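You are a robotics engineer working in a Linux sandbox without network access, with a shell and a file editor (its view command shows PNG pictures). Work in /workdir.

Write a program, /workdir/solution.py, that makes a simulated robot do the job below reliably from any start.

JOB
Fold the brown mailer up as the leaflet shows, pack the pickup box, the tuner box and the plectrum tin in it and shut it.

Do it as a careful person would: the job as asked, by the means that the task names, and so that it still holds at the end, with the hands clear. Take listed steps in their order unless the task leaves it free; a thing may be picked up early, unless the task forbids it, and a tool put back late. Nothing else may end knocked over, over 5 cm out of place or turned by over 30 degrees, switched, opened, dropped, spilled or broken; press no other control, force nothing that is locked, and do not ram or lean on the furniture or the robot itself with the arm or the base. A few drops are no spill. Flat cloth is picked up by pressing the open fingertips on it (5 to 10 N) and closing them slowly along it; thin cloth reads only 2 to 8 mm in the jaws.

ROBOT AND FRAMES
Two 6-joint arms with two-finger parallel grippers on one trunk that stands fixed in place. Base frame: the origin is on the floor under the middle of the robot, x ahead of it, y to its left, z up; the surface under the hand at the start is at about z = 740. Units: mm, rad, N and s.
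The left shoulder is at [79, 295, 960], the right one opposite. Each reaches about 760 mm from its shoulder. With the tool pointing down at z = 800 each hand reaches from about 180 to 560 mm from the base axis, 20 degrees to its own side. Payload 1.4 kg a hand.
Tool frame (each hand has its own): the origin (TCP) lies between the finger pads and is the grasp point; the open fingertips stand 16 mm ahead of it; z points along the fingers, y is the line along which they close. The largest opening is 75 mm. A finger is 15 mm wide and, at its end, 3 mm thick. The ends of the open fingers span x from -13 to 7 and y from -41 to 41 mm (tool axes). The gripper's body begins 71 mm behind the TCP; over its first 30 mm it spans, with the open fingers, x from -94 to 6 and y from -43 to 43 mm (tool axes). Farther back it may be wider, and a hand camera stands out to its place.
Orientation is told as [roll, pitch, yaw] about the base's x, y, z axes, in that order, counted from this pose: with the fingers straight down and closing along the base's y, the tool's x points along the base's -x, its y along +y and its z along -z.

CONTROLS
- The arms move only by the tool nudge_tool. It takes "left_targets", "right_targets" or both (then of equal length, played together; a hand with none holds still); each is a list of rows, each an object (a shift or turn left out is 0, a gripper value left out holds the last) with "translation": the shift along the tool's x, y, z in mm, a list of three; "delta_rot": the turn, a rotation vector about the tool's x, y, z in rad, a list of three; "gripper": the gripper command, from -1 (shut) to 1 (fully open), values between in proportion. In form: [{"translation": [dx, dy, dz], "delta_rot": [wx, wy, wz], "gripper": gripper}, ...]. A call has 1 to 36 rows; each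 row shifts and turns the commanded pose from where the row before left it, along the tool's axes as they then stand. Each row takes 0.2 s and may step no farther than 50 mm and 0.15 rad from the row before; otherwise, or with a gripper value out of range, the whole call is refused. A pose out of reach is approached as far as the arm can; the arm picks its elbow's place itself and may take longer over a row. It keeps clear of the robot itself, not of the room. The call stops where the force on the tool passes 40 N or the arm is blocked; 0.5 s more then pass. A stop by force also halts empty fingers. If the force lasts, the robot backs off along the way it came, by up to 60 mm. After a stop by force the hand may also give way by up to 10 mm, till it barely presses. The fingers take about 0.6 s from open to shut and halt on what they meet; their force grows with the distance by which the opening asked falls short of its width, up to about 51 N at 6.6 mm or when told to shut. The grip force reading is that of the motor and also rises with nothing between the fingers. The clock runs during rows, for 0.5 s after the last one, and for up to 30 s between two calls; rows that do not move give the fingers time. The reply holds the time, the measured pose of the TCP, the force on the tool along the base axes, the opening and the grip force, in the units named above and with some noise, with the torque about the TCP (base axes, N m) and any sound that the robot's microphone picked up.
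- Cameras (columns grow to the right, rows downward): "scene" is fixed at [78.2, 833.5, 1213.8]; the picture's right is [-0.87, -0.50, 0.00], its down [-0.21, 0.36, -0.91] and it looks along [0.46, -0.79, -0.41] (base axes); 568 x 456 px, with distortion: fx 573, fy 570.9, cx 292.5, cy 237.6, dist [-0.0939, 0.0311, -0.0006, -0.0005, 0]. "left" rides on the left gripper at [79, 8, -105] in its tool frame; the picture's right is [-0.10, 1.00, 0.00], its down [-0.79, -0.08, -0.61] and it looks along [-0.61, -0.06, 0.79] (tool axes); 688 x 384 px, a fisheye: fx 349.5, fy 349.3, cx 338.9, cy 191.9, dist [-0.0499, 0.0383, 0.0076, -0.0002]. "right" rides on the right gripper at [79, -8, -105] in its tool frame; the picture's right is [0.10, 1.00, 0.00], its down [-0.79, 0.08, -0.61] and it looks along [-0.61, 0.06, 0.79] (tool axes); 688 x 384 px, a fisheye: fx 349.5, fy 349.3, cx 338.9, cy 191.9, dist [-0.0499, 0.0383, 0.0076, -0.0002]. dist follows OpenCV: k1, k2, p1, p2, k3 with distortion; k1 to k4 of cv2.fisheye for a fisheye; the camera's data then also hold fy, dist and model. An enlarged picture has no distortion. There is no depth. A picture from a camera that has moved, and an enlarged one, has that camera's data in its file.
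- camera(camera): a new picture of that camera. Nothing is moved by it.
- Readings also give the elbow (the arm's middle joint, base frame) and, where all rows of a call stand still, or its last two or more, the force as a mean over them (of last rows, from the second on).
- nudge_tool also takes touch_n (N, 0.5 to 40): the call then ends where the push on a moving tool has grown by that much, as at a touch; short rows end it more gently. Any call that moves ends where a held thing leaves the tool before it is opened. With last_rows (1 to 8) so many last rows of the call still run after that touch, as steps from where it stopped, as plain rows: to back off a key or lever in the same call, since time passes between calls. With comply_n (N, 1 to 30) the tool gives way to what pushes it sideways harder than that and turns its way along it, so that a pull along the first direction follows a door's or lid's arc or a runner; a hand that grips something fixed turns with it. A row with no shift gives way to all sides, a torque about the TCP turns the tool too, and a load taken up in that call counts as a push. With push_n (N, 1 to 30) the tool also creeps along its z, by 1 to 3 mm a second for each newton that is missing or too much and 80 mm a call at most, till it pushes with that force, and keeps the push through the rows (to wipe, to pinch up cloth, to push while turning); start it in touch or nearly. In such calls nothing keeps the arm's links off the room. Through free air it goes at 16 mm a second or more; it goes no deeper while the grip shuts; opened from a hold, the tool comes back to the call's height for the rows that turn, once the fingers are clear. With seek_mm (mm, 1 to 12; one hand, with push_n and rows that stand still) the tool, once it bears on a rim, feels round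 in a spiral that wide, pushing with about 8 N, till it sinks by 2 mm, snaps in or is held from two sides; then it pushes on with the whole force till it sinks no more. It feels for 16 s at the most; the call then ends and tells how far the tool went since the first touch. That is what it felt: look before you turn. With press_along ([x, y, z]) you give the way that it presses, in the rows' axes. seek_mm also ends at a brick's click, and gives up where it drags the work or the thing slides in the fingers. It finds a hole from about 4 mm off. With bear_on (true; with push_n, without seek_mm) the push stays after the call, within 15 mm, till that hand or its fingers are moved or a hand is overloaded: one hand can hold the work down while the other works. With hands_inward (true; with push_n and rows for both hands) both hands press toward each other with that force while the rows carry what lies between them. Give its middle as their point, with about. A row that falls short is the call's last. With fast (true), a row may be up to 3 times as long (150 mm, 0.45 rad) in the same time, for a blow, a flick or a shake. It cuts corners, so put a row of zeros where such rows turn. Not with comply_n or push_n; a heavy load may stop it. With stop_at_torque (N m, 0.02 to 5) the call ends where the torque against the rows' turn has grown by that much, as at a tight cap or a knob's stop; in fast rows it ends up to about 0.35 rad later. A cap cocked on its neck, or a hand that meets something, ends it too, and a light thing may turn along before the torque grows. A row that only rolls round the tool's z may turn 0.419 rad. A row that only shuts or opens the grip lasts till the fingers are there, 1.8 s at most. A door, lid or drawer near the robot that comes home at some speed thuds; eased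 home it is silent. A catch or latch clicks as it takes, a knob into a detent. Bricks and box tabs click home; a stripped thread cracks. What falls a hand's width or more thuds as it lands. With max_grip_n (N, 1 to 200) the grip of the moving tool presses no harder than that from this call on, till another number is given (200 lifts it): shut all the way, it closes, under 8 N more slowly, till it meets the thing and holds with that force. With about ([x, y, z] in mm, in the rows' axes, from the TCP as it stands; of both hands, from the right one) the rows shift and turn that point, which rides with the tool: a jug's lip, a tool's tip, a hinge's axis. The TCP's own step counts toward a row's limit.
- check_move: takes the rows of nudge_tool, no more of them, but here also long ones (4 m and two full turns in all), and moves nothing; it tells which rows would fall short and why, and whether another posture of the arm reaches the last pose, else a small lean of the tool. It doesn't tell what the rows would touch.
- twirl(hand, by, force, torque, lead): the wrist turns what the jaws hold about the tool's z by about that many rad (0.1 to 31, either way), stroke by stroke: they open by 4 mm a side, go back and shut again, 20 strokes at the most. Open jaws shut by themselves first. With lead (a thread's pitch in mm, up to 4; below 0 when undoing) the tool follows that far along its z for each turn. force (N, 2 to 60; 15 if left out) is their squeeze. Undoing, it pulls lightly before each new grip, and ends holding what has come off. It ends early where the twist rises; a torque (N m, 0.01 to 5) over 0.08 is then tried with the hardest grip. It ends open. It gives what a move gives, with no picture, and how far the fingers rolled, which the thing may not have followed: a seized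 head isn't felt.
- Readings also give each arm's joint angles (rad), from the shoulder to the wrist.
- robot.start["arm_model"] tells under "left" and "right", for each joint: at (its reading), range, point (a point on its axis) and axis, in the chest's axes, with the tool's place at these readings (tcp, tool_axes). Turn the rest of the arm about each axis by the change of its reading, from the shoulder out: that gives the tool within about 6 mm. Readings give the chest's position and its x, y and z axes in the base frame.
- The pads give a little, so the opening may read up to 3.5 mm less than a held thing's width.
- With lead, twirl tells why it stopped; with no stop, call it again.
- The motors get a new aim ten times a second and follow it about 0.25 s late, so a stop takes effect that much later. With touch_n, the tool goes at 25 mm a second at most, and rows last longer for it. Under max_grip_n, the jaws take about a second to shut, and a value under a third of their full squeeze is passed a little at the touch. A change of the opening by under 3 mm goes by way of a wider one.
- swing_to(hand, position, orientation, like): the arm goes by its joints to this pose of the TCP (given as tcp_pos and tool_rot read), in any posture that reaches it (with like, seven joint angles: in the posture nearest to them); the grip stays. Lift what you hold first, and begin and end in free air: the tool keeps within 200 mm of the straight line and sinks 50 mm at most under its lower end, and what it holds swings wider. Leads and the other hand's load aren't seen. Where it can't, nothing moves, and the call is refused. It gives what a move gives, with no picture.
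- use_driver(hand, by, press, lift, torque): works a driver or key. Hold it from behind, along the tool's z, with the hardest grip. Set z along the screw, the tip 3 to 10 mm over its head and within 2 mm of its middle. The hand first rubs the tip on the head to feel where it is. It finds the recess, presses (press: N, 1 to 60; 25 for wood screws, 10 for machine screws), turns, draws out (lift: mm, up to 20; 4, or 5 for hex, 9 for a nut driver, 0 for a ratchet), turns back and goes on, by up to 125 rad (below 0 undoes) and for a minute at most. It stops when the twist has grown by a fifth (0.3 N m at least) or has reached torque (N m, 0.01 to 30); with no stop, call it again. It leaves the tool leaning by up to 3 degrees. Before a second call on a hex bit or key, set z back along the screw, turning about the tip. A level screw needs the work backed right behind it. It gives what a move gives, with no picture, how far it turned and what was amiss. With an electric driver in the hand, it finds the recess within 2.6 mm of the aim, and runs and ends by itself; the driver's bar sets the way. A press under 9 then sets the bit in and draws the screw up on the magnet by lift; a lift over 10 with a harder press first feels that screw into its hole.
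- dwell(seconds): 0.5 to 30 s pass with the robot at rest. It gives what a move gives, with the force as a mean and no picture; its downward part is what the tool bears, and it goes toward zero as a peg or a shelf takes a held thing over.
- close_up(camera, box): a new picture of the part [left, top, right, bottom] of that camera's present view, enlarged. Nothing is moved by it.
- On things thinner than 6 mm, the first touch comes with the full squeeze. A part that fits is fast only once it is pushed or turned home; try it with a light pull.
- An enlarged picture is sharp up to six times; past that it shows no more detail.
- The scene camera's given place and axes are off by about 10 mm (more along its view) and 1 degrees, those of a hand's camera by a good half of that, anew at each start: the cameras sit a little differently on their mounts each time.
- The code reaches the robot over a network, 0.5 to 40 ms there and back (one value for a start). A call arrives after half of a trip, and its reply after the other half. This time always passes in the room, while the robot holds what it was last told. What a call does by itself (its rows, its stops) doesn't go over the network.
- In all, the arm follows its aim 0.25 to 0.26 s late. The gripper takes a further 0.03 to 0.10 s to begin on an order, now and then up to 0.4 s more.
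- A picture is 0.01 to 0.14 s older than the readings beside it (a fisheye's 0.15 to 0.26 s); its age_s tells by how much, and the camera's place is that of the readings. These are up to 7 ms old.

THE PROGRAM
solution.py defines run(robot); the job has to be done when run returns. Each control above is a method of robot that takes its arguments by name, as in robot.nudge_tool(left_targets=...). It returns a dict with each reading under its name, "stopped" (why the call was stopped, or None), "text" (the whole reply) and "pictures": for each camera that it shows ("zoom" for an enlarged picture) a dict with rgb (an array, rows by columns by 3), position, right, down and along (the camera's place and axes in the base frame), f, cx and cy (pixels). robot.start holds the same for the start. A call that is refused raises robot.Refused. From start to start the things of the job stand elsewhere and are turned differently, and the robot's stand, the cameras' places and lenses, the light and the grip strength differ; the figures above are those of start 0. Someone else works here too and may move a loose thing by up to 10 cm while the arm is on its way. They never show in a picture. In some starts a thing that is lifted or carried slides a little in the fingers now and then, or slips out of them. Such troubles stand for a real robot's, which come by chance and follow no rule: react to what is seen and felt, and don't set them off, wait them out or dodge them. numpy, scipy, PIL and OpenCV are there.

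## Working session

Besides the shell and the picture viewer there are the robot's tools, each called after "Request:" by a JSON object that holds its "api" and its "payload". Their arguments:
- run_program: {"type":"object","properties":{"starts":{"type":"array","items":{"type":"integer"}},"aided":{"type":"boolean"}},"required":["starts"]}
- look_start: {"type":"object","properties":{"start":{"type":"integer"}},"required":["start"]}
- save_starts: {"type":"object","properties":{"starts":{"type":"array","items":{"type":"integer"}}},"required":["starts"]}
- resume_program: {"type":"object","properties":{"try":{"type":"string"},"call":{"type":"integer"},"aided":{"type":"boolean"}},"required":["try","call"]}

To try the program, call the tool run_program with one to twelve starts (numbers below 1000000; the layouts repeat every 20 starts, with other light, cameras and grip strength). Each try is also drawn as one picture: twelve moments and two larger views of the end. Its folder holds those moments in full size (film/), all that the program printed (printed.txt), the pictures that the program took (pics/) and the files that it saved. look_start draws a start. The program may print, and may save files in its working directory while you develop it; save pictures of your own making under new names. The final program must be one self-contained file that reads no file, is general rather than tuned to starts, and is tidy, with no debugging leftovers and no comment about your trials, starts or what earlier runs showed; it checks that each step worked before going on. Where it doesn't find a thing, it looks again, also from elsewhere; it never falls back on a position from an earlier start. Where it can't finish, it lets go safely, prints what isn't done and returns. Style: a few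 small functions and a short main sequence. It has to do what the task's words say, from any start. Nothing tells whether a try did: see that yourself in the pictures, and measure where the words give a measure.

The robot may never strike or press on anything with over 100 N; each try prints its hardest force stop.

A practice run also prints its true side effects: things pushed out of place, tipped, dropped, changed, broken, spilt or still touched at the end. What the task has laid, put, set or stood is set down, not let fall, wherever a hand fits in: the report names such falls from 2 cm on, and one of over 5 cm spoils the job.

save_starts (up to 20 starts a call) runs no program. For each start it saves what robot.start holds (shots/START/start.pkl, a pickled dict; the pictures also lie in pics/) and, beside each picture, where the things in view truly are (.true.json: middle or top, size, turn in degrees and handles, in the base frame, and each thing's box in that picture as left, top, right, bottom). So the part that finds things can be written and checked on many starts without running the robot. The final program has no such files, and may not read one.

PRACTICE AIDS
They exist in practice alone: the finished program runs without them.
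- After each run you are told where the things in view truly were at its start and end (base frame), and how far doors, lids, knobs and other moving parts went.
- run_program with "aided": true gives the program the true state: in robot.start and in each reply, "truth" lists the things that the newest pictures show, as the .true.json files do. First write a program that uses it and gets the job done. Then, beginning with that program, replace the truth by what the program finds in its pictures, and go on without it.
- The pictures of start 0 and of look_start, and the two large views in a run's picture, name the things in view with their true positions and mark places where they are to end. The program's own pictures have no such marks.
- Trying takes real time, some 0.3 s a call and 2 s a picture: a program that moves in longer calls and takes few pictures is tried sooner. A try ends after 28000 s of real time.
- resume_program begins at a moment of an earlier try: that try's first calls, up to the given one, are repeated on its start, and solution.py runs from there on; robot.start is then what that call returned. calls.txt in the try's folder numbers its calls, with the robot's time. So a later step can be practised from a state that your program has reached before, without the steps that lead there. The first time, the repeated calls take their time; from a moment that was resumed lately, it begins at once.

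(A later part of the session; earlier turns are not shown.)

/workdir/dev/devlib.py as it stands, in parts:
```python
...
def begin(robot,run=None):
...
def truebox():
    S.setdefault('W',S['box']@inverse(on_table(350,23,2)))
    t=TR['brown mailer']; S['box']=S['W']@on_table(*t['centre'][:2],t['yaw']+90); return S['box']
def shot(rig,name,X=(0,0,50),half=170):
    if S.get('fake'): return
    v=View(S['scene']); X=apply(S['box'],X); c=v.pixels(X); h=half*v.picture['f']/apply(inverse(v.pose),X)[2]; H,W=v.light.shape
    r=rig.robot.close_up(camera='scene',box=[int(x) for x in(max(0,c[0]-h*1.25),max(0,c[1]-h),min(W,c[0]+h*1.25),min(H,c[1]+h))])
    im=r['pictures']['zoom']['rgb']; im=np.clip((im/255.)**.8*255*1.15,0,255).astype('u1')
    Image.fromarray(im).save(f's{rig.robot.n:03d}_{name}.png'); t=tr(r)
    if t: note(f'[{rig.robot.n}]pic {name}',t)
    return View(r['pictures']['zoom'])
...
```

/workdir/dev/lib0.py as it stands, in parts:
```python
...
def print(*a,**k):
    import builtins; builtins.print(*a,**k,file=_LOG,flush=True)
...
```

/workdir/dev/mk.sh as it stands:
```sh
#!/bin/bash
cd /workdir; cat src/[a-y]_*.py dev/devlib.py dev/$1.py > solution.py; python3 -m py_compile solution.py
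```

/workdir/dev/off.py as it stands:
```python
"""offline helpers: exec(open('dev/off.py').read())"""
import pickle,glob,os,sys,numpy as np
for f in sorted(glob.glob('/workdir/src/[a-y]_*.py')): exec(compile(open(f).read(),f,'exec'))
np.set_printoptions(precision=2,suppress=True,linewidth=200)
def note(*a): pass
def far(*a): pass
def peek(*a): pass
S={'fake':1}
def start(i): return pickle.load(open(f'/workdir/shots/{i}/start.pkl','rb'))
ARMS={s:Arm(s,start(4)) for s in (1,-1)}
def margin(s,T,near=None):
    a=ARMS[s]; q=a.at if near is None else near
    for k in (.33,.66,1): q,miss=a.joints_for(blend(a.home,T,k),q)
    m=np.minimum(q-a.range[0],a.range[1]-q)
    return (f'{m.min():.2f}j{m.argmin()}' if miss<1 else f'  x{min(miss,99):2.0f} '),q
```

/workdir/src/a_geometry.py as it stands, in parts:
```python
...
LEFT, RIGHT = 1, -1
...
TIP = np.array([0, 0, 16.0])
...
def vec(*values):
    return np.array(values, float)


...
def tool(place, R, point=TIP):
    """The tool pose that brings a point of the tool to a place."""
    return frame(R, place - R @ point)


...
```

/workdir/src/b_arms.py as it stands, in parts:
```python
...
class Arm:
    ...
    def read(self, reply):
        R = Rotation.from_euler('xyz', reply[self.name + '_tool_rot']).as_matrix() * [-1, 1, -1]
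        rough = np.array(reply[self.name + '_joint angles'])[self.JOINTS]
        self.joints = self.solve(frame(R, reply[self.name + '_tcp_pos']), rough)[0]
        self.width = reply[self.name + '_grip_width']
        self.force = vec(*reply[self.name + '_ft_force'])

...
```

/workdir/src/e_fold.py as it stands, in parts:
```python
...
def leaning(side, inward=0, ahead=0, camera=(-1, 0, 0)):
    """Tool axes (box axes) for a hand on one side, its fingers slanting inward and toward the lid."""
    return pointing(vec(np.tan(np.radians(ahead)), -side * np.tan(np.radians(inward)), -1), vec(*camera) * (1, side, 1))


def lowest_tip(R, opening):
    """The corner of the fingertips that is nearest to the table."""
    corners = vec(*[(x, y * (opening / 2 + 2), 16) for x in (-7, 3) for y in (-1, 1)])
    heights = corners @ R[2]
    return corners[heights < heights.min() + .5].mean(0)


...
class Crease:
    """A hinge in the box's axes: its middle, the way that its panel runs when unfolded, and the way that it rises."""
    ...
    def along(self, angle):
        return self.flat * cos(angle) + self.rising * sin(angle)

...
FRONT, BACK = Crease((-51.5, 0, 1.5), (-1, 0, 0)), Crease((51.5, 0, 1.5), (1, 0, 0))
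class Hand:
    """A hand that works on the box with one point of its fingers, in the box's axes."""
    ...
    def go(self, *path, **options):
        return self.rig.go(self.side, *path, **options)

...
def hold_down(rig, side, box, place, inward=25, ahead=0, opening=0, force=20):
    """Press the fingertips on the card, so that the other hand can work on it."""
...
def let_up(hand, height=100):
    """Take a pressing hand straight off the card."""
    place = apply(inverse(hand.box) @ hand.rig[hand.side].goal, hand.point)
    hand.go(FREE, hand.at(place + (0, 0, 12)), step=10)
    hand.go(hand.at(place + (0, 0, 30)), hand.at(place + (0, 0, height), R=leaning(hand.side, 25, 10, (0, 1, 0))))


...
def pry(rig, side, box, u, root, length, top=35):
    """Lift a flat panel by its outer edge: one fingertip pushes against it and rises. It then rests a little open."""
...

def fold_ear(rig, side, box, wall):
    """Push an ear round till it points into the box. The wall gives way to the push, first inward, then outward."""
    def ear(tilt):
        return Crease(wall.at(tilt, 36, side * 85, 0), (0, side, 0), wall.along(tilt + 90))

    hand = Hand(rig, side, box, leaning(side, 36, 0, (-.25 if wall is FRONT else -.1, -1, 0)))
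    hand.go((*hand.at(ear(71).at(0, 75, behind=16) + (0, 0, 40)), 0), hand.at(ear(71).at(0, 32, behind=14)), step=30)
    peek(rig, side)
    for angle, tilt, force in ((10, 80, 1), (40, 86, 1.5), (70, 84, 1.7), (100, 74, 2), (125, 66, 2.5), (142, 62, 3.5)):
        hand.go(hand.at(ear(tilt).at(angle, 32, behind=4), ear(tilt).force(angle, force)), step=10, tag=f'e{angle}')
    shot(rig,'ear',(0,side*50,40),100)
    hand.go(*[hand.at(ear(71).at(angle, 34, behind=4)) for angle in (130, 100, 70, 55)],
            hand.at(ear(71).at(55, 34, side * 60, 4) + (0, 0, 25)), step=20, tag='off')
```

View /tmp/g.png

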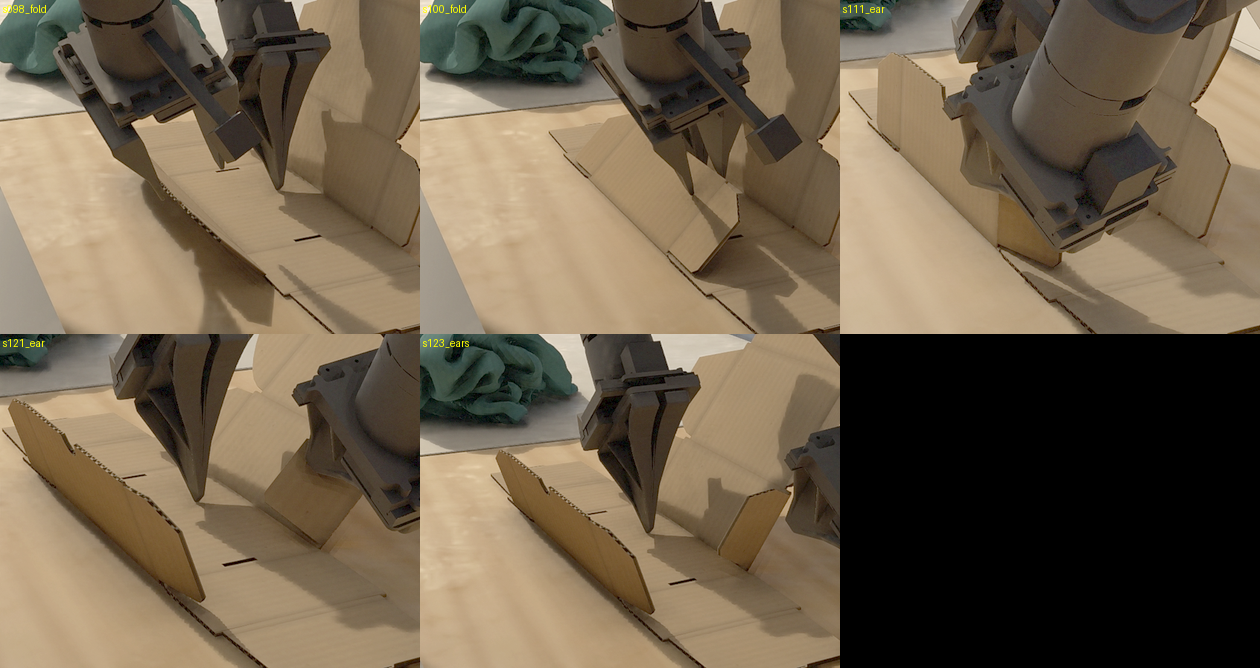

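```bash
cd /workdir
python3 - <<'EOF'
s=open('src/e_fold.py').read()
s=s[:s.index('def fold_ear')]+'''def fold_ear(rig, side, box, wall):
    """Push an ear round till it points into the box. The wall gives way to the push, first inward, then outward."""
    def ear(tilt):
        return Crease(wall.at(tilt, 32, side * 85, 0), (0, side, 0), wall.along(tilt + 90))

    hand = Hand(rig, side, box, leaning(side, 33, 12, (-.25, -1, 0)) if wall is FRONT else leaning(side, 35, 0, (-.1, -1, 0)))
    hand.go((*hand.at(ear(66).at(0, 85, behind=22) + (0, 0, 50)), 0), hand.at(ear(66).at(0, 60, behind=22) + (0, 0, 15)),
            hand.at(ear(66).at(0, 33, behind=20) + (0, 0, 8)), step=30)
    peek(rig, side)
    for angle, tilt, force in ((10, 78, 1), (40, 80, 1.5), (70, 78, 1.7), (100, 70, 2), (125, 60, 2.5), (142, 54, 3.5)):
        hand.go(hand.at(ear(tilt).at(angle, 33, behind=4), ear(tilt).force(angle, force)), step=10, tag=f'e{angle}')
    hand.go(*[hand.at(ear(tilt).at(angle, 34, behind=4)) for angle, tilt in ((130, 58), (100, 62), (70, 62), (55, 62))],
            hand.at(ear(62).at(55, 34, side * 60, 4) + (0, 0, 30)), step=20, tag='off')


def fold_side(rig, side, box):
    """Raise a side against the ears, roll its inner wall over them and squeeze it home."""
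    pry(rig, side, box, -26, 160, 69, 42)
    shot(rig,'pried',(0,side*150,30),110)
    outer = Crease((-22, side * 88, 1.5), (0, side, 0))
    hand = Hand(rig, side, box, leaning(side, 45), (0, 0, 16))
    hand.go((*hand.at((-22, side * 240, 5)), 0), hand.at((-22, side * 215, 7)), hand.at((-22, side * 178, 24), vec(0, -side, 1)), step=12, tag='under')
    hand.go(*[hand.at(outer.at(angle, 60, behind=4), outer.force(angle, 1.5), leaning(side, 45, ahead)) for angle, ahead in ((40, 10), (60, 20))], step=12, tag='s60')
    shot(rig,'s60',(0,side*100,50),110)
    hand.go(*[hand.at(outer.at(angle, 60, behind=4), outer.force(angle, force), leaning(side, 40, 28)) for angle, force in ((75, 2), (90, 3))], step=12, tag='s90')
    shot(rig,'s90',(0,side*80,60),110)
    inner = Crease((-8, side * 85, 71), (0, 0, 1), (0, -side, 0))
    R = leaning(side, 0, 28)

    def at(angle, opening, force, inward=0):
        hand.R = leaning(side, inward, 28)
        hand.point = vec(-2, -side * opening / 2, 16)
        return *hand.at(inner.at(angle, 48, behind=5), inner.force(angle, force)), opening

    for waypoint in ((0, 0, 1.5, 35), (30, 30, 1.5, 20), (60, 60, 2, 5), (90, 68, 2), (110, 62, 2), (130, 48, 2), (150, 34, 2), (165, 22, 2), (178, 12, 0)):
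        hand.go(at(*waypoint), step=10, tag=f'r{waypoint[0]}')
        if waypoint[0] in (60, 110, 150): shot(rig,'roll',(0,side*70,60),100)
    hand.go(at(180, 4, 0), step=5, rest=3, tag='squeeze')
    shot(rig,'squeeze',(0,side*70,60),100)
    hand.point = TIP
    hand.go(30, hand.at((-45, side * 85, 110)), step=20, tag='off')
    shot(rig,'side',(0,0,50),130)
'''
open('src/e_fold.py','w').write(s)
EOF
cat > dev/e17.py <<'EOF'
def run(robot):
    rig=begin(robot,'039_start4'); B=truebox(); s=RIGHT
    H=Hand(rig,-s,B,leaning(-s,40,0,(0,1,0))); H.point=lowest_tip(H.R,0)
    rig.go(s,B@tool(vec(-50,s*170,120),leaning(s,30,0)))
    let_up(H)
    H=hold_down(rig,-s,B,(-35,-s*34),inward=25)
    fold_ear(rig,s,B,FRONT); B=truebox()
    fold_ear(rig,s,B,BACK)
    shot(rig,'ears',(0,0,50),130); B=truebox()
    fold_side(rig,s,B)
EOF
dev/mk.sh e17; python3 dev/fake.py 039_start4 101; python3 - <<'EOF'
exec(open('/workdir/dev/off.py').read())
print(leaning(-1,0,28))
EOF
```

```text
dry run done [141]off r:-45,-85,110 e-0,-0,
[[-0.88  0.    0.47]
 [ 0.    1.    0.  ]
 [-0.47  0.   -0.88]]
```

```bash
cd /workdir && ls && ls src dev runs | head -120
```

```text
__pycache__
dev
pics
runs
shots
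solution.py
src
start0
dev:
__pycache__
devlib.py
e1.py
e10.py
e11.py
e12.py
e13.py
e14.py
e15.py
e16.py
e17.py
e2.py
e3.py
e4.py
e5.py
e6.py
e7.py
e8.py
e9.py
fake.py
kin.py
last.sh
lay.pkl
lay.py
lib0.py
mk.sh
off.py
sheet.py
t1.py
t2.py
t3.py
t4.py
t5.py
vis.py

runs:
002_start0
003_start0
004_start0
005_start0
006_start4
007_start4
008_start4
009_start4
010_start4
011_start4
012_start24
012_start4
012_start44
013_start4
014_start4
015_start4
016_start4
017_start4
018_start4
019_start4
020_start4
021_start4
022_start4
023_start4
024_start4
025_start4
026_start4
027_start4
028_start4
029_start4
030_start4
031_start4
032_start4
033_start4
034_start4
035_start4
036_start4
037_start4
038_start4
039_start4

src:
a_geometry.py
b_arms.py
c_views.py
d_blank.py
e_fold.py
```

```bash
cd /workdir && cat src/a_geometry.py src/b_arms.py
```

```text
"""Fold a roll-end mailer, pack three things in it and shut it.

Lengths are in mm and angles in degrees, but for the joints (rad).
Box axes: u toward the lid, v to the left, w up, from the table under the middle of the floor.
"""
import cv2
import numpy as np
from scipy.optimize import least_squares
from scipy.spatial.transform import Rotation

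TABLE = 740.0
LEFT, RIGHT = 1, -1
NAME = {LEFT: 'left', RIGHT: 'right'}
TIP = np.array([0, 0, 16.0])


class Failed(Exception):
    """A step could not be done."""


# ---------------------------------------------------------------- geometry

def vec(*values):
    return np.array(values, float)


def unit(v):
    return np.asarray(v, float) / np.linalg.norm(v)


def rotation(rotvec):
    return cv2.Rodrigues(np.asarray(rotvec, float))[0]


def rotvec(R):
    return Rotation.from_matrix(R).as_rotvec()


def turn(axis, degrees):
    return rotation(unit(axis) * np.radians(degrees))


def frame(R=np.eye(3), p=(0, 0, 0)):
    T = np.eye(4)
    T[:3, :3], T[:3, 3] = R, p
    return T


def offset(x):
    """The small move with shift x[:3] and rotation vector x[3:]."""
    return frame(rotation(x[3:6]), x[:3])


def hinge(point, axis, degrees):
    R = turn(axis, degrees)
    return frame(R, point - R @ point)


def apply(T, points):
    return np.asarray(points, float) @ T[:3, :3].T + T[:3, 3]


def inverse(T):
    return frame(T[:3, :3].T, -T[:3, :3].T @ T[:3, 3])


def on_table(x, y, yaw):
    return frame(turn((0, 0, 1), yaw), (x, y, TABLE))


def pointing(fingers, camera):
    """Tool axes with the fingers along the first direction and the camera toward the second."""
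    z = unit(fingers)
    x = unit(camera - z * np.dot(camera, z))
    return np.stack([x, np.cross(z, x), z], 1)


def tool(place, R, point=TIP):
    """The tool pose that brings a point of the tool to a place."""
    return frame(R, place - R @ point)


def blend(A, B, share):
    R = A[:3, :3] @ rotation(share * rotvec(A[:3, :3].T @ B[:3, :3]))
    return frame(R, A[:3, 3] + share * (B[:3, 3] - A[:3, 3]))


def gap(A, B):
    """Distance and angle (rad) between two poses."""
    return np.linalg.norm(A[:3, 3] - B[:3, 3]), np.linalg.norm(rotvec(A[:3, :3].T @ B[:3, :3]))


def cos(degrees):
    return np.cos(np.radians(degrees))


def sin(degrees):
    return np.sin(np.radians(degrees))


# ---------------------------------------------------------------- arms

class Arm:
    """One arm: its model, its errors (joint offsets, base, camera mount) and its present aim."""
    JOINTS = [0, 1, 3, 4, 5, 6]
    STIFFNESS = vec(80, 80, 80, 10, 10, 10) * 1000
    SPREAD = np.r_[[.012] * 3, [.04] * 3, [10] * 3, [.005] * 3, [5] * 3, [.009] * 3]

    def __init__(self, side, start):
        self.side, self.name = side, NAME[side]
        model, chest = start['arm_model'][self.name], vec(*start['chest position'])
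        self.at, limits, points, axes = (np.array(model[k])[self.JOINTS] for k in ('at', 'range', 'point', 'axis'))
        self.range = (limits + [.045, -.045]).T
        self.range[0, 2] = .45
        self.points, self.axes = points + chest, axes / np.linalg.norm(axes, axis=1)[:, None]
        self.home = frame(Rotation.from_matrix(np.array(model['tool_axes']).T).as_matrix(), model['tcp'] + chest)
        self.errors = np.zeros(18)
        self.read(start)
        self.opening = self.width
        self.relax()

    def relax(self):
        self.aim = self.sent = self.joints
        self.push = np.zeros(3)

    def chain(self, joints):
        """The tool pose as the robot reckons it, and the joints' points and axes."""
        R, t, points, axes = np.eye(3), np.zeros(3), [], []
        for point, axis, angle in zip(self.points, self.axes, joints - self.at):
            points.append(R @ point + t)
            axes.append(R @ axis)
            R = R @ rotation(axis * angle)
            t = points[-1] - R @ point
        return frame(R, t) @ self.home, np.array(points), np.array(axes)

    def solve(self, T, joints, limits=(-np.inf, np.inf)):
        """The joint angles near the given ones for a reckoned pose, and the miss that is left."""
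        for _ in range(40):
            now, points, axes = self.chain(joints)
            miss = np.r_[T[:3, 3] - now[:3, 3], 150 * rotvec(T[:3, :3] @ now[:3, :3].T)]
            J = np.vstack([np.cross(axes, now[:3, 3] - points).T, 150 * axes.T])
            wanted = joints + 1e-6 * np.sign(J.T @ miss)
            J *= np.clip(wanted, *limits) == wanted
            step = np.linalg.solve(J.T @ J + (4 + np.linalg.norm(miss) * 20) * np.eye(6), J.T @ miss)
            if abs(step).max() < 3e-5:
                break
            joints = np.clip(joints + step * min(1, .4 / abs(step).max()), *limits)
        return joints, np.linalg.norm(miss)

    def base(self, errors):
        shoulder = frame(p=self.points[0])
        return shoulder @ offset(errors[6:12]) @ inverse(shoulder)

    def true_pose(self, joints, errors=None):
        errors = self.errors if errors is None else errors
        return self.base(errors) @ self.chain(joints + errors[:6])[0]

    def true_camera(self, joints, given, errors=None):
        errors = self.errors if errors is None else errors
        mount = frame(p=(79, 0, -105))
        in_tool = mount @ offset(errors[12:]) @ inverse(mount) @ inverse(self.chain(joints)[0]) @ given
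        return self.true_pose(joints, errors) @ in_tool

    def joints_for(self, T, near=None):
        near = self.aim if near is None else near
        joints, miss = self.solve(inverse(self.base(self.errors)) @ T, near + self.errors[:6], self.range + self.errors[:6])
        return joints - self.errors[:6], miss

    def reaches(self, *poses):
        joints = self.at
        for T in poses:
            joints, miss = self.joints_for(T, joints)
            if miss > 1:
                return False
        return True

    def read(self, reply):
        R = Rotation.from_euler('xyz', reply[self.name + '_tool_rot']).as_matrix() * [-1, 1, -1]
        rough = np.array(reply[self.name + '_joint angles'])[self.JOINTS]
        self.joints = self.solve(frame(R, reply[self.name + '_tcp_pos']), rough)[0]
        self.width = reply[self.name + '_grip_width']
        self.force = vec(*reply[self.name + '_ft_force'])

    @property
    def pose(self):
        return self.true_pose(self.joints)

    @property
    def goal(self):
        return self.true_pose(self.aim)

    def head_for(self, T, push):
        """Aim at a true pose; gives the joint angles to ask for so that the fingertips push with a force there."""
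        self.aim, miss = self.joints_for(T)
        if miss > 2: far(self.name, T[:3, 3], miss, self.aim)
        if miss > 30 and not S.get('fake'):
            raise Failed(f'the {self.name} hand cannot reach {T[:3, 3].round()}')
        self.push = push
        pose, points, axes = self.chain(self.aim)
        give = np.cross(axes, apply(pose, TIP) - points) @ push / self.STIFFNESS
        return np.clip(self.aim + give, *self.range)

    def row(self, joints, opening):
        step = inverse(self.chain(self.sent)[0]) @ self.chain(joints)[0]
        self.sent, self.opening = joints, opening
        return {'translation': step[:3, 3].tolist(), 'delta_rot': rotvec(step[:3, :3]).tolist(),
                'gripper': float(np.clip(opening / 37.5 - 1, -1, 1))}


class Rig:
    """Both arms and the cameras, in true coordinates."""

    def __init__(self, robot):
        self.robot = robot
        self.arms = {side: Arm(side, robot.start) for side in NAME}
        self.reply = robot.start

    def __getitem__(self, side):
        return self.arms[side]

    def take(self, reply):
        self.reply = reply
        for arm in self.arms.values():
            arm.read(reply)

    def move(self, paths, step=40, rest=0, **options):
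        """Play paths {side: [waypoint, ...]} together; False if stopped.

        A waypoint is a pose, an opening, a force to push with, or a tuple of these; what it leaves out stays.
        """
        rows = {side: [] for side in paths}
        for k in range(max(map(len, paths.values()))):
            legs = {self[side]: self.leg(self[side], path[k] if k < len(path) else ()) for side, path in paths.items()}
            count = max(self.steps(a[0], b[0], step, np.linalg.norm(a[1] - b[1]) * 2) for a, b in legs.values())
            for share in np.arange(1, count + 1) / count:
                wanted = {arm: arm.head_for(blend(a[0], b[0], share), a[1] + share * (b[1] - a[1]))
                          for arm, (a, b) in legs.items()}
                parts = max(self.steps(arm.chain(arm.sent)[0], arm.chain(q)[0], 44) for arm, q in wanted.items())
                for arm, (a, b) in legs.items():
                    for joints in np.linspace(arm.sent, wanted[arm], parts + 1)[1:]:
                        rows[arm.side].append(arm.row(joints, a[2] + share * (b[2] - a[2])))
        for side in rows:
            rows[side] += [{'translation': [0, 0, 0]}] * rest
        for k in range(0, len(rows[side]), 36):
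            targets = {NAME[side] + '_targets': rows[side][k:k + 36] for side in rows}
            self.take(self.robot.nudge_tool(**targets, **options))
            if self.reply['stopped'] or 'out of reach' in self.reply['text']:
                for arm in self.arms.values():
                    if self.reply['stopped'] or arm.side in rows and not arm.push.any():
                        arm.relax()
                return False
        return True

    @staticmethod
    def steps(A, B, step, more=0):
        distance, angle = gap(A, B)
        return max(1, int(np.ceil(max((distance + more) / step, angle * 320 / min(step * 2.5, max(step, 40))))))

    @staticmethod
    def leg(arm, waypoint):
        before = [arm.goal, arm.push, arm.opening]
        after = list(before)
        for part in waypoint if isinstance(waypoint, tuple) else (waypoint,):
            after[2 - np.ndim(part)] = part
        return before, after

    def go(self, side, *path, **options):
        return self.move({side: path}, **options)

    def look(self, side):
        """A picture from a hand's camera."""
        return View(self.robot.camera(camera=NAME[side])['pictures'][NAME[side]], self[side])
```

```bash
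cd /workdir && cat src/c_views.py src/d_blank.py
```

```text
# ---------------------------------------------------------------- pictures

class View:
    """A picture with its camera's pose and its colour maps."""

    def __init__(self, picture, arm=None):
        self.picture, self.arm = picture, arm
        axes = np.stack([picture[k] for k in ('right', 'down', 'along')], 1)
        self.pose = self.given = frame(Rotation.from_matrix(axes).as_matrix(), picture['position'])
        if arm:
            self.joints = arm.joints
            self.pose = arm.true_camera(self.joints, self.given)
        log = np.log(cv2.GaussianBlur(picture['rgb'].astype('f4') + 4, (0, 0), .8))
        self.warmth = (log[..., 0] + log[..., 1]) / 2 - log[..., 2]
        self.redness = log[..., 0] - log[..., 1]
        self.light = log.mean(2)

    def pixels(self, points, pose=None):
        p = self.picture
        x, y, z = np.moveaxis(apply(inverse(self.pose if pose is None else pose), points), -1, 0)
        k = p.get('dist')
        if p.get('model') == 'fisheye':
            r = np.hypot(x, y) + 1e-9
            t = np.minimum(np.arctan2(r, z), 1.4)
            scale = t * np.polyval([k[3], k[2], k[1], k[0], 1], t * t) / r
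            x, y = x * scale, y * scale
        else:
            x, y = np.clip([x, y] / np.maximum(z, 1e-3), -2, 2)
            if p.get('model') == 'radial':
                r = x * x + y * y
                scale = np.polyval([k[4], k[1], k[0], 1], r)
                x, y = (x * scale + 2 * k[2] * x * y + k[3] * (r + 2 * x * x),
                        y * scale + 2 * k[3] * x * y + k[2] * (r + 2 * y * y))
        return np.stack([p['cx'] + p['f'] * x, p['cy'] + p.get('fy', p['f']) * y], -1)

    def sample(self, image, points, pose=None):
        """An image's values where the points show; NaN outside it."""
        px = self.pixels(points, pose).astype('f4')
        values = cv2.remap(image, px.reshape(len(px), -1, 2), None, cv2.INTER_LINEAR, borderValue=np.nan)
        return values.reshape(px.shape[:-1])

    def browns(self):
        """Warmth and light where card or wood shows, NaN elsewhere."""
        ground = grid(np.arange(230, 520, 4), np.arange(-200, 240, 4), TABLE)
        warmth, redness = self.sample(self.warmth, ground), self.sample(self.redness, ground)
        brown = warmth > np.nanpercentile(warmth, 85) - .35
        mask = (abs(self.warmth - np.median(warmth[brown]) - .04) < .22) & (abs(self.redness - np.median(redness[brown])) < .12)
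        mask = cv2.erode(mask.astype('u1'), np.ones((5, 5))) > 0
        return [np.where(mask, image, np.nan).astype('f4') for image in (self.warmth, self.light)]


def grid(xs, ys, z):
    return np.stack(np.meshgrid(xs, ys, z, indexing='ij'), -1)[:, :, 0].astype(float)


# ---------------------------------------------------------------- the flat blank

OUTLINE = [(-119, 12), (-119, 85), (-117, 87), (-115.5, 109), (-101, 132), (-58.5, 132), (-54.5, 128), (-52.5, 133),
           (-52.5, 156), (-48.3, 157), (-45.5, 229), (45.5, 229), (48.3, 157), (52.5, 156), (52.5, 133), (54.5, 128),
           (58.5, 132), (101, 132), (115.5, 109), (117, 87), (123, 80), (127.5, 97), (140.5, 115), (163, 135.5),
           (191, 135.5), (211, 77.5), (218.9, 77.5), (221, 72.3), (263, 72.3), (275, 66), (280.5, 55), (280.5, 0)]
CREASES = [((-51.5, 0), (-51.5, 80)), ((51.5, 0), (51.5, 80)), ((119.3, 0), (119.3, 72)), ((218.9, 0), (218.9, 68)),
           ((-48, 88), (-16, 88)), ((48, 88), (16, 88)), ((60, 85), (112, 85)), ((-60, 85), (-112, 85)),
           ((128, 77.1), (205, 77.1))]
STEP_FILTER = vec(-1, -1, -1, -1, -1, -.5, 0, .5, 1, 1, 1, 1, 1) / 5.5
LINE_FILTER = vec(1, 1, .6, 0, -.6, -1.2, -1.6, -1.2, -.6, 0, .6, 1, 1) / 5.2


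def along(segments, spacing=6):
    """Points spread along segments of the blank's left half and of its mirror image, and their normals."""
    points, normals = [], []
    for a, b in np.array(list(segments), float):
        count = int(np.linalg.norm(b - a) // spacing)
        for k in range(count):
            points.append([*a + (b - a) * (k + .5) / count, 3])
            normals.append(np.cross((0, 0, 1), [*unit(b - a), 0]))
    return [np.vstack([half, np.multiply(half, [1, -1, 1])]) for half in (points, normals)]


EDGE_POINTS, EDGE_NORMALS = along(zip(OUTLINE, OUTLINE[1:]))
CREASE_POINTS, CREASE_NORMALS = along(CREASES)


def search_blank(view):
    """Likely places (x, y, yaw) of the flat blank, best first: its outline is less warm than the wood."""
    xs, ys = np.arange(-150, 900, 4), np.arange(-520, 540, 4)
    top = view.sample(view.browns()[0], grid(xs, ys, TABLE + 3))
    slopes = [cv2.GaussianBlur(np.nan_to_num(np.clip(g, -.03, .03)), (0, 0), 1.3) for g in np.gradient(top)]
    found = []
    for yaw in range(-51, 52, 3):
        R = turn((0, 0, 1), yaw)
        cells = np.round(EDGE_POINTS @ R.T / 4).astype(int)
        score = sum(n[0] * slopes[0][82 + i:166 + i, 76 + j:188 + j] + n[1] * slopes[1][82 + i:166 + i, 76 + j:188 + j]
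                    for (i, j, _), n in zip(cells, EDGE_NORMALS @ R.T))
        i, j = np.unravel_index(score.argmax(), score.shape)
        found.append((score[i, j], xs[82 + i], ys[76 + j], yaw))
    return [place[1:] for place in sorted(found, reverse=True)[:3]]


def fit_blank(view, box, reaches=(16, 12, 8, 5, 3, 3)):
    """The camera's pose in the box's axes, from the blank's edges and creases, and how many points agree."""
    warmth, light = view.browns()
    points, normals = np.vstack([EDGE_POINTS, CREASE_POINTS]), np.vstack([EDGE_NORMALS, CREASE_NORMALS])
    tangents, is_edge = np.cross((0, 0, 1), normals), np.arange(len(points)) < len(EDGE_POINTS)
    guess, x = inverse(box) @ view.pose, np.zeros(6)
    for reach in reaches:
        pose, across = guess @ offset(x), np.arange(-reach - 3, reach + 3.1, .5)
        strips = (points[:, None, None] + normals[:, None, None] * across[:, None, None]
                  + tangents[:, None, None] * vec(-2, 0, 2)[:, None])
        windows = [np.lib.stride_tricks.sliding_window_view(view.sample(image, strips, pose).mean(2), 13, 1)
                   for image in (warmth, light)]
        shifts, good = peaks(np.where(is_edge[:, None], windows[0] @ STEP_FILTER, windows[1] @ LINE_FILTER), .015)
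        if good.sum() < 30:
            return pose, 0
        seen = (points + normals * (shifts / 2 - reach)[:, None])[good]
        px = view.pixels(seen, pose)
        way = (view.pixels(seen + tangents[good], pose) - px)[:, ::-1] * [-1, 1]
        way /= np.linalg.norm(way, axis=1)[:, None]
        fit = least_squares(lambda x: np.r_[((view.pixels(points[good], guess @ offset(x)) - px) * way).sum(1),
                                            x / vec(40, 40, 40, .15, .15, .15)],
                            x, loss='cauchy', f_scale=reach / 5, x_scale=vec(1, 1, 1, .003, .003, .003))
        x = fit.x
    return guess @ offset(x), int((abs(fit.fun[:-6]) < 1).sum())


def peaks(responses, least):
    """Where each row peaks, between its samples, and whether that peak can be trusted."""
    rows, filled = np.arange(len(responses)), np.nan_to_num(responses)
    best = filled.argmax(1)
    k = np.clip(best, 1, filled.shape[1] - 2)
    before, top, after = filled[rows, k - 1], filled[rows, k], filled[rows, k + 1]
    good = (np.isfinite(responses).mean(1) > .7) & (top > least) & (k == best)
    return k + (before - after) / np.minimum(before + after - 2 * top, -1e-6) / 2, good


def flat_place(T):
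    return vec(*T[:2, 3], np.degrees(np.arctan2(T[1, 0], T[0, 0])))


def sight_blank(view, guess=None):
    """The camera's pose in the box's axes, or None if the flat blank is not made out."""
    pose, agreeing = fit_blank(view, guess) if guess is not None else (None, 0)
    if agreeing < 170:
        pose, agreeing = max((fit_blank(view, on_table(*place)) for place in search_blank(view)), key=lambda f: f[1])
    note('sight', agreeing)
    return pose if agreeing >= 170 else None


def adjust(rig, sights, box):
    """Fit both arms' errors and the blank's place to all sights; gives the blank's frame and each sight's miss."""
    def misses(x):
        errors, box = {LEFT: x[:18], RIGHT: x[18:36]}, on_table(*x[36:])
        moves = [inverse(box @ seen) @ view.arm.true_camera(view.joints, view.given, errors[view.arm.side])
                 for view, seen in sights]
        return np.array([np.r_[apply(T, (0, 0, 200)) - (0, 0, 200), 150 * rotvec(T[:3, :3])] for T in moves]) * 2

    spread = np.tile(Arm.SPREAD, 2)
    x = np.r_[rig[LEFT].errors, rig[RIGHT].errors, flat_place(box)]
    x = least_squares(lambda x: np.r_[misses(x).ravel(), x[:36] / spread], x, loss='soft_l1', f_scale=2,
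                      x_scale=np.r_[spread, 10, 10, 2], ftol=1e-4).x
    rig[LEFT].errors, rig[RIGHT].errors = x[:18], x[18:36]
    return on_table(*x[36:]), np.linalg.norm(misses(x), axis=1) / 2


def parked(side):
    return frame(pointing((0, 0, -1), (-1, 0, 0)), (300, 300 * side, 985)), 75


def survey_poses(side, box):
    """Varied poses from which a hand's camera sees the middle of the blank."""
    target = apply(box, (40, 0, 0))
    for ahead, inward, roll, distance in ((0, 5, 0, 200), (-12, 10, -35, 150), (-5, 40, 0, 170), (25, 30, 30, 170),
                                          (20, 35, 90, 170), (0, 5, 70, 130), (30, -5, 10, 130)):
        R = turn((1, 0, 0), -side * inward) @ turn((0, 1, 0), -ahead) @ turn((0, 0, 1), -side * roll) @ parked(side)[0][:3, :3]
        T = tool(target, R, vec(15, 0, 0) + distance * vec(-.25, 0, .97))
        T[:3, 3] = np.maximum(T[:3, 3], (285, -np.inf, TABLE + 85))
        yield T


def calibrate(rig):
    """Look at the flat blank from many sides, learn the arms' errors from it and give its frame."""
    rig.move({side: [parked(side)] for side in NAME})
    sights, box = [], None
    for side in NAME:
        overview = frame(pointing((0, -.1 * side, -1), (-1, 0, 0)), (340, 70 * side, 965))
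        rig.go(side, overview, rest=1)
        view = rig.look(side)
        seen = sight_blank(view)
        if seen is not None:
            sights.append((view, seen))
            box = adjust(rig, sights, view.pose @ inverse(seen))[0]
        for T in survey_poses(side, box):
            if rig[side].reaches(T) and rig.go(side, T, rest=1):
                view = rig.look(side)
                seen = sight_blank(view, box)
                if seen is not None:
                    sights.append((view, seen))
        box, misses = adjust(rig, sights, box)
        note('cal', flat_place(box), misses, np.degrees(rig[side].errors[:6]), rig[side].errors[6:9], rig[side].errors[12:15])
        rig.go(side, parked(side))
    return box
```

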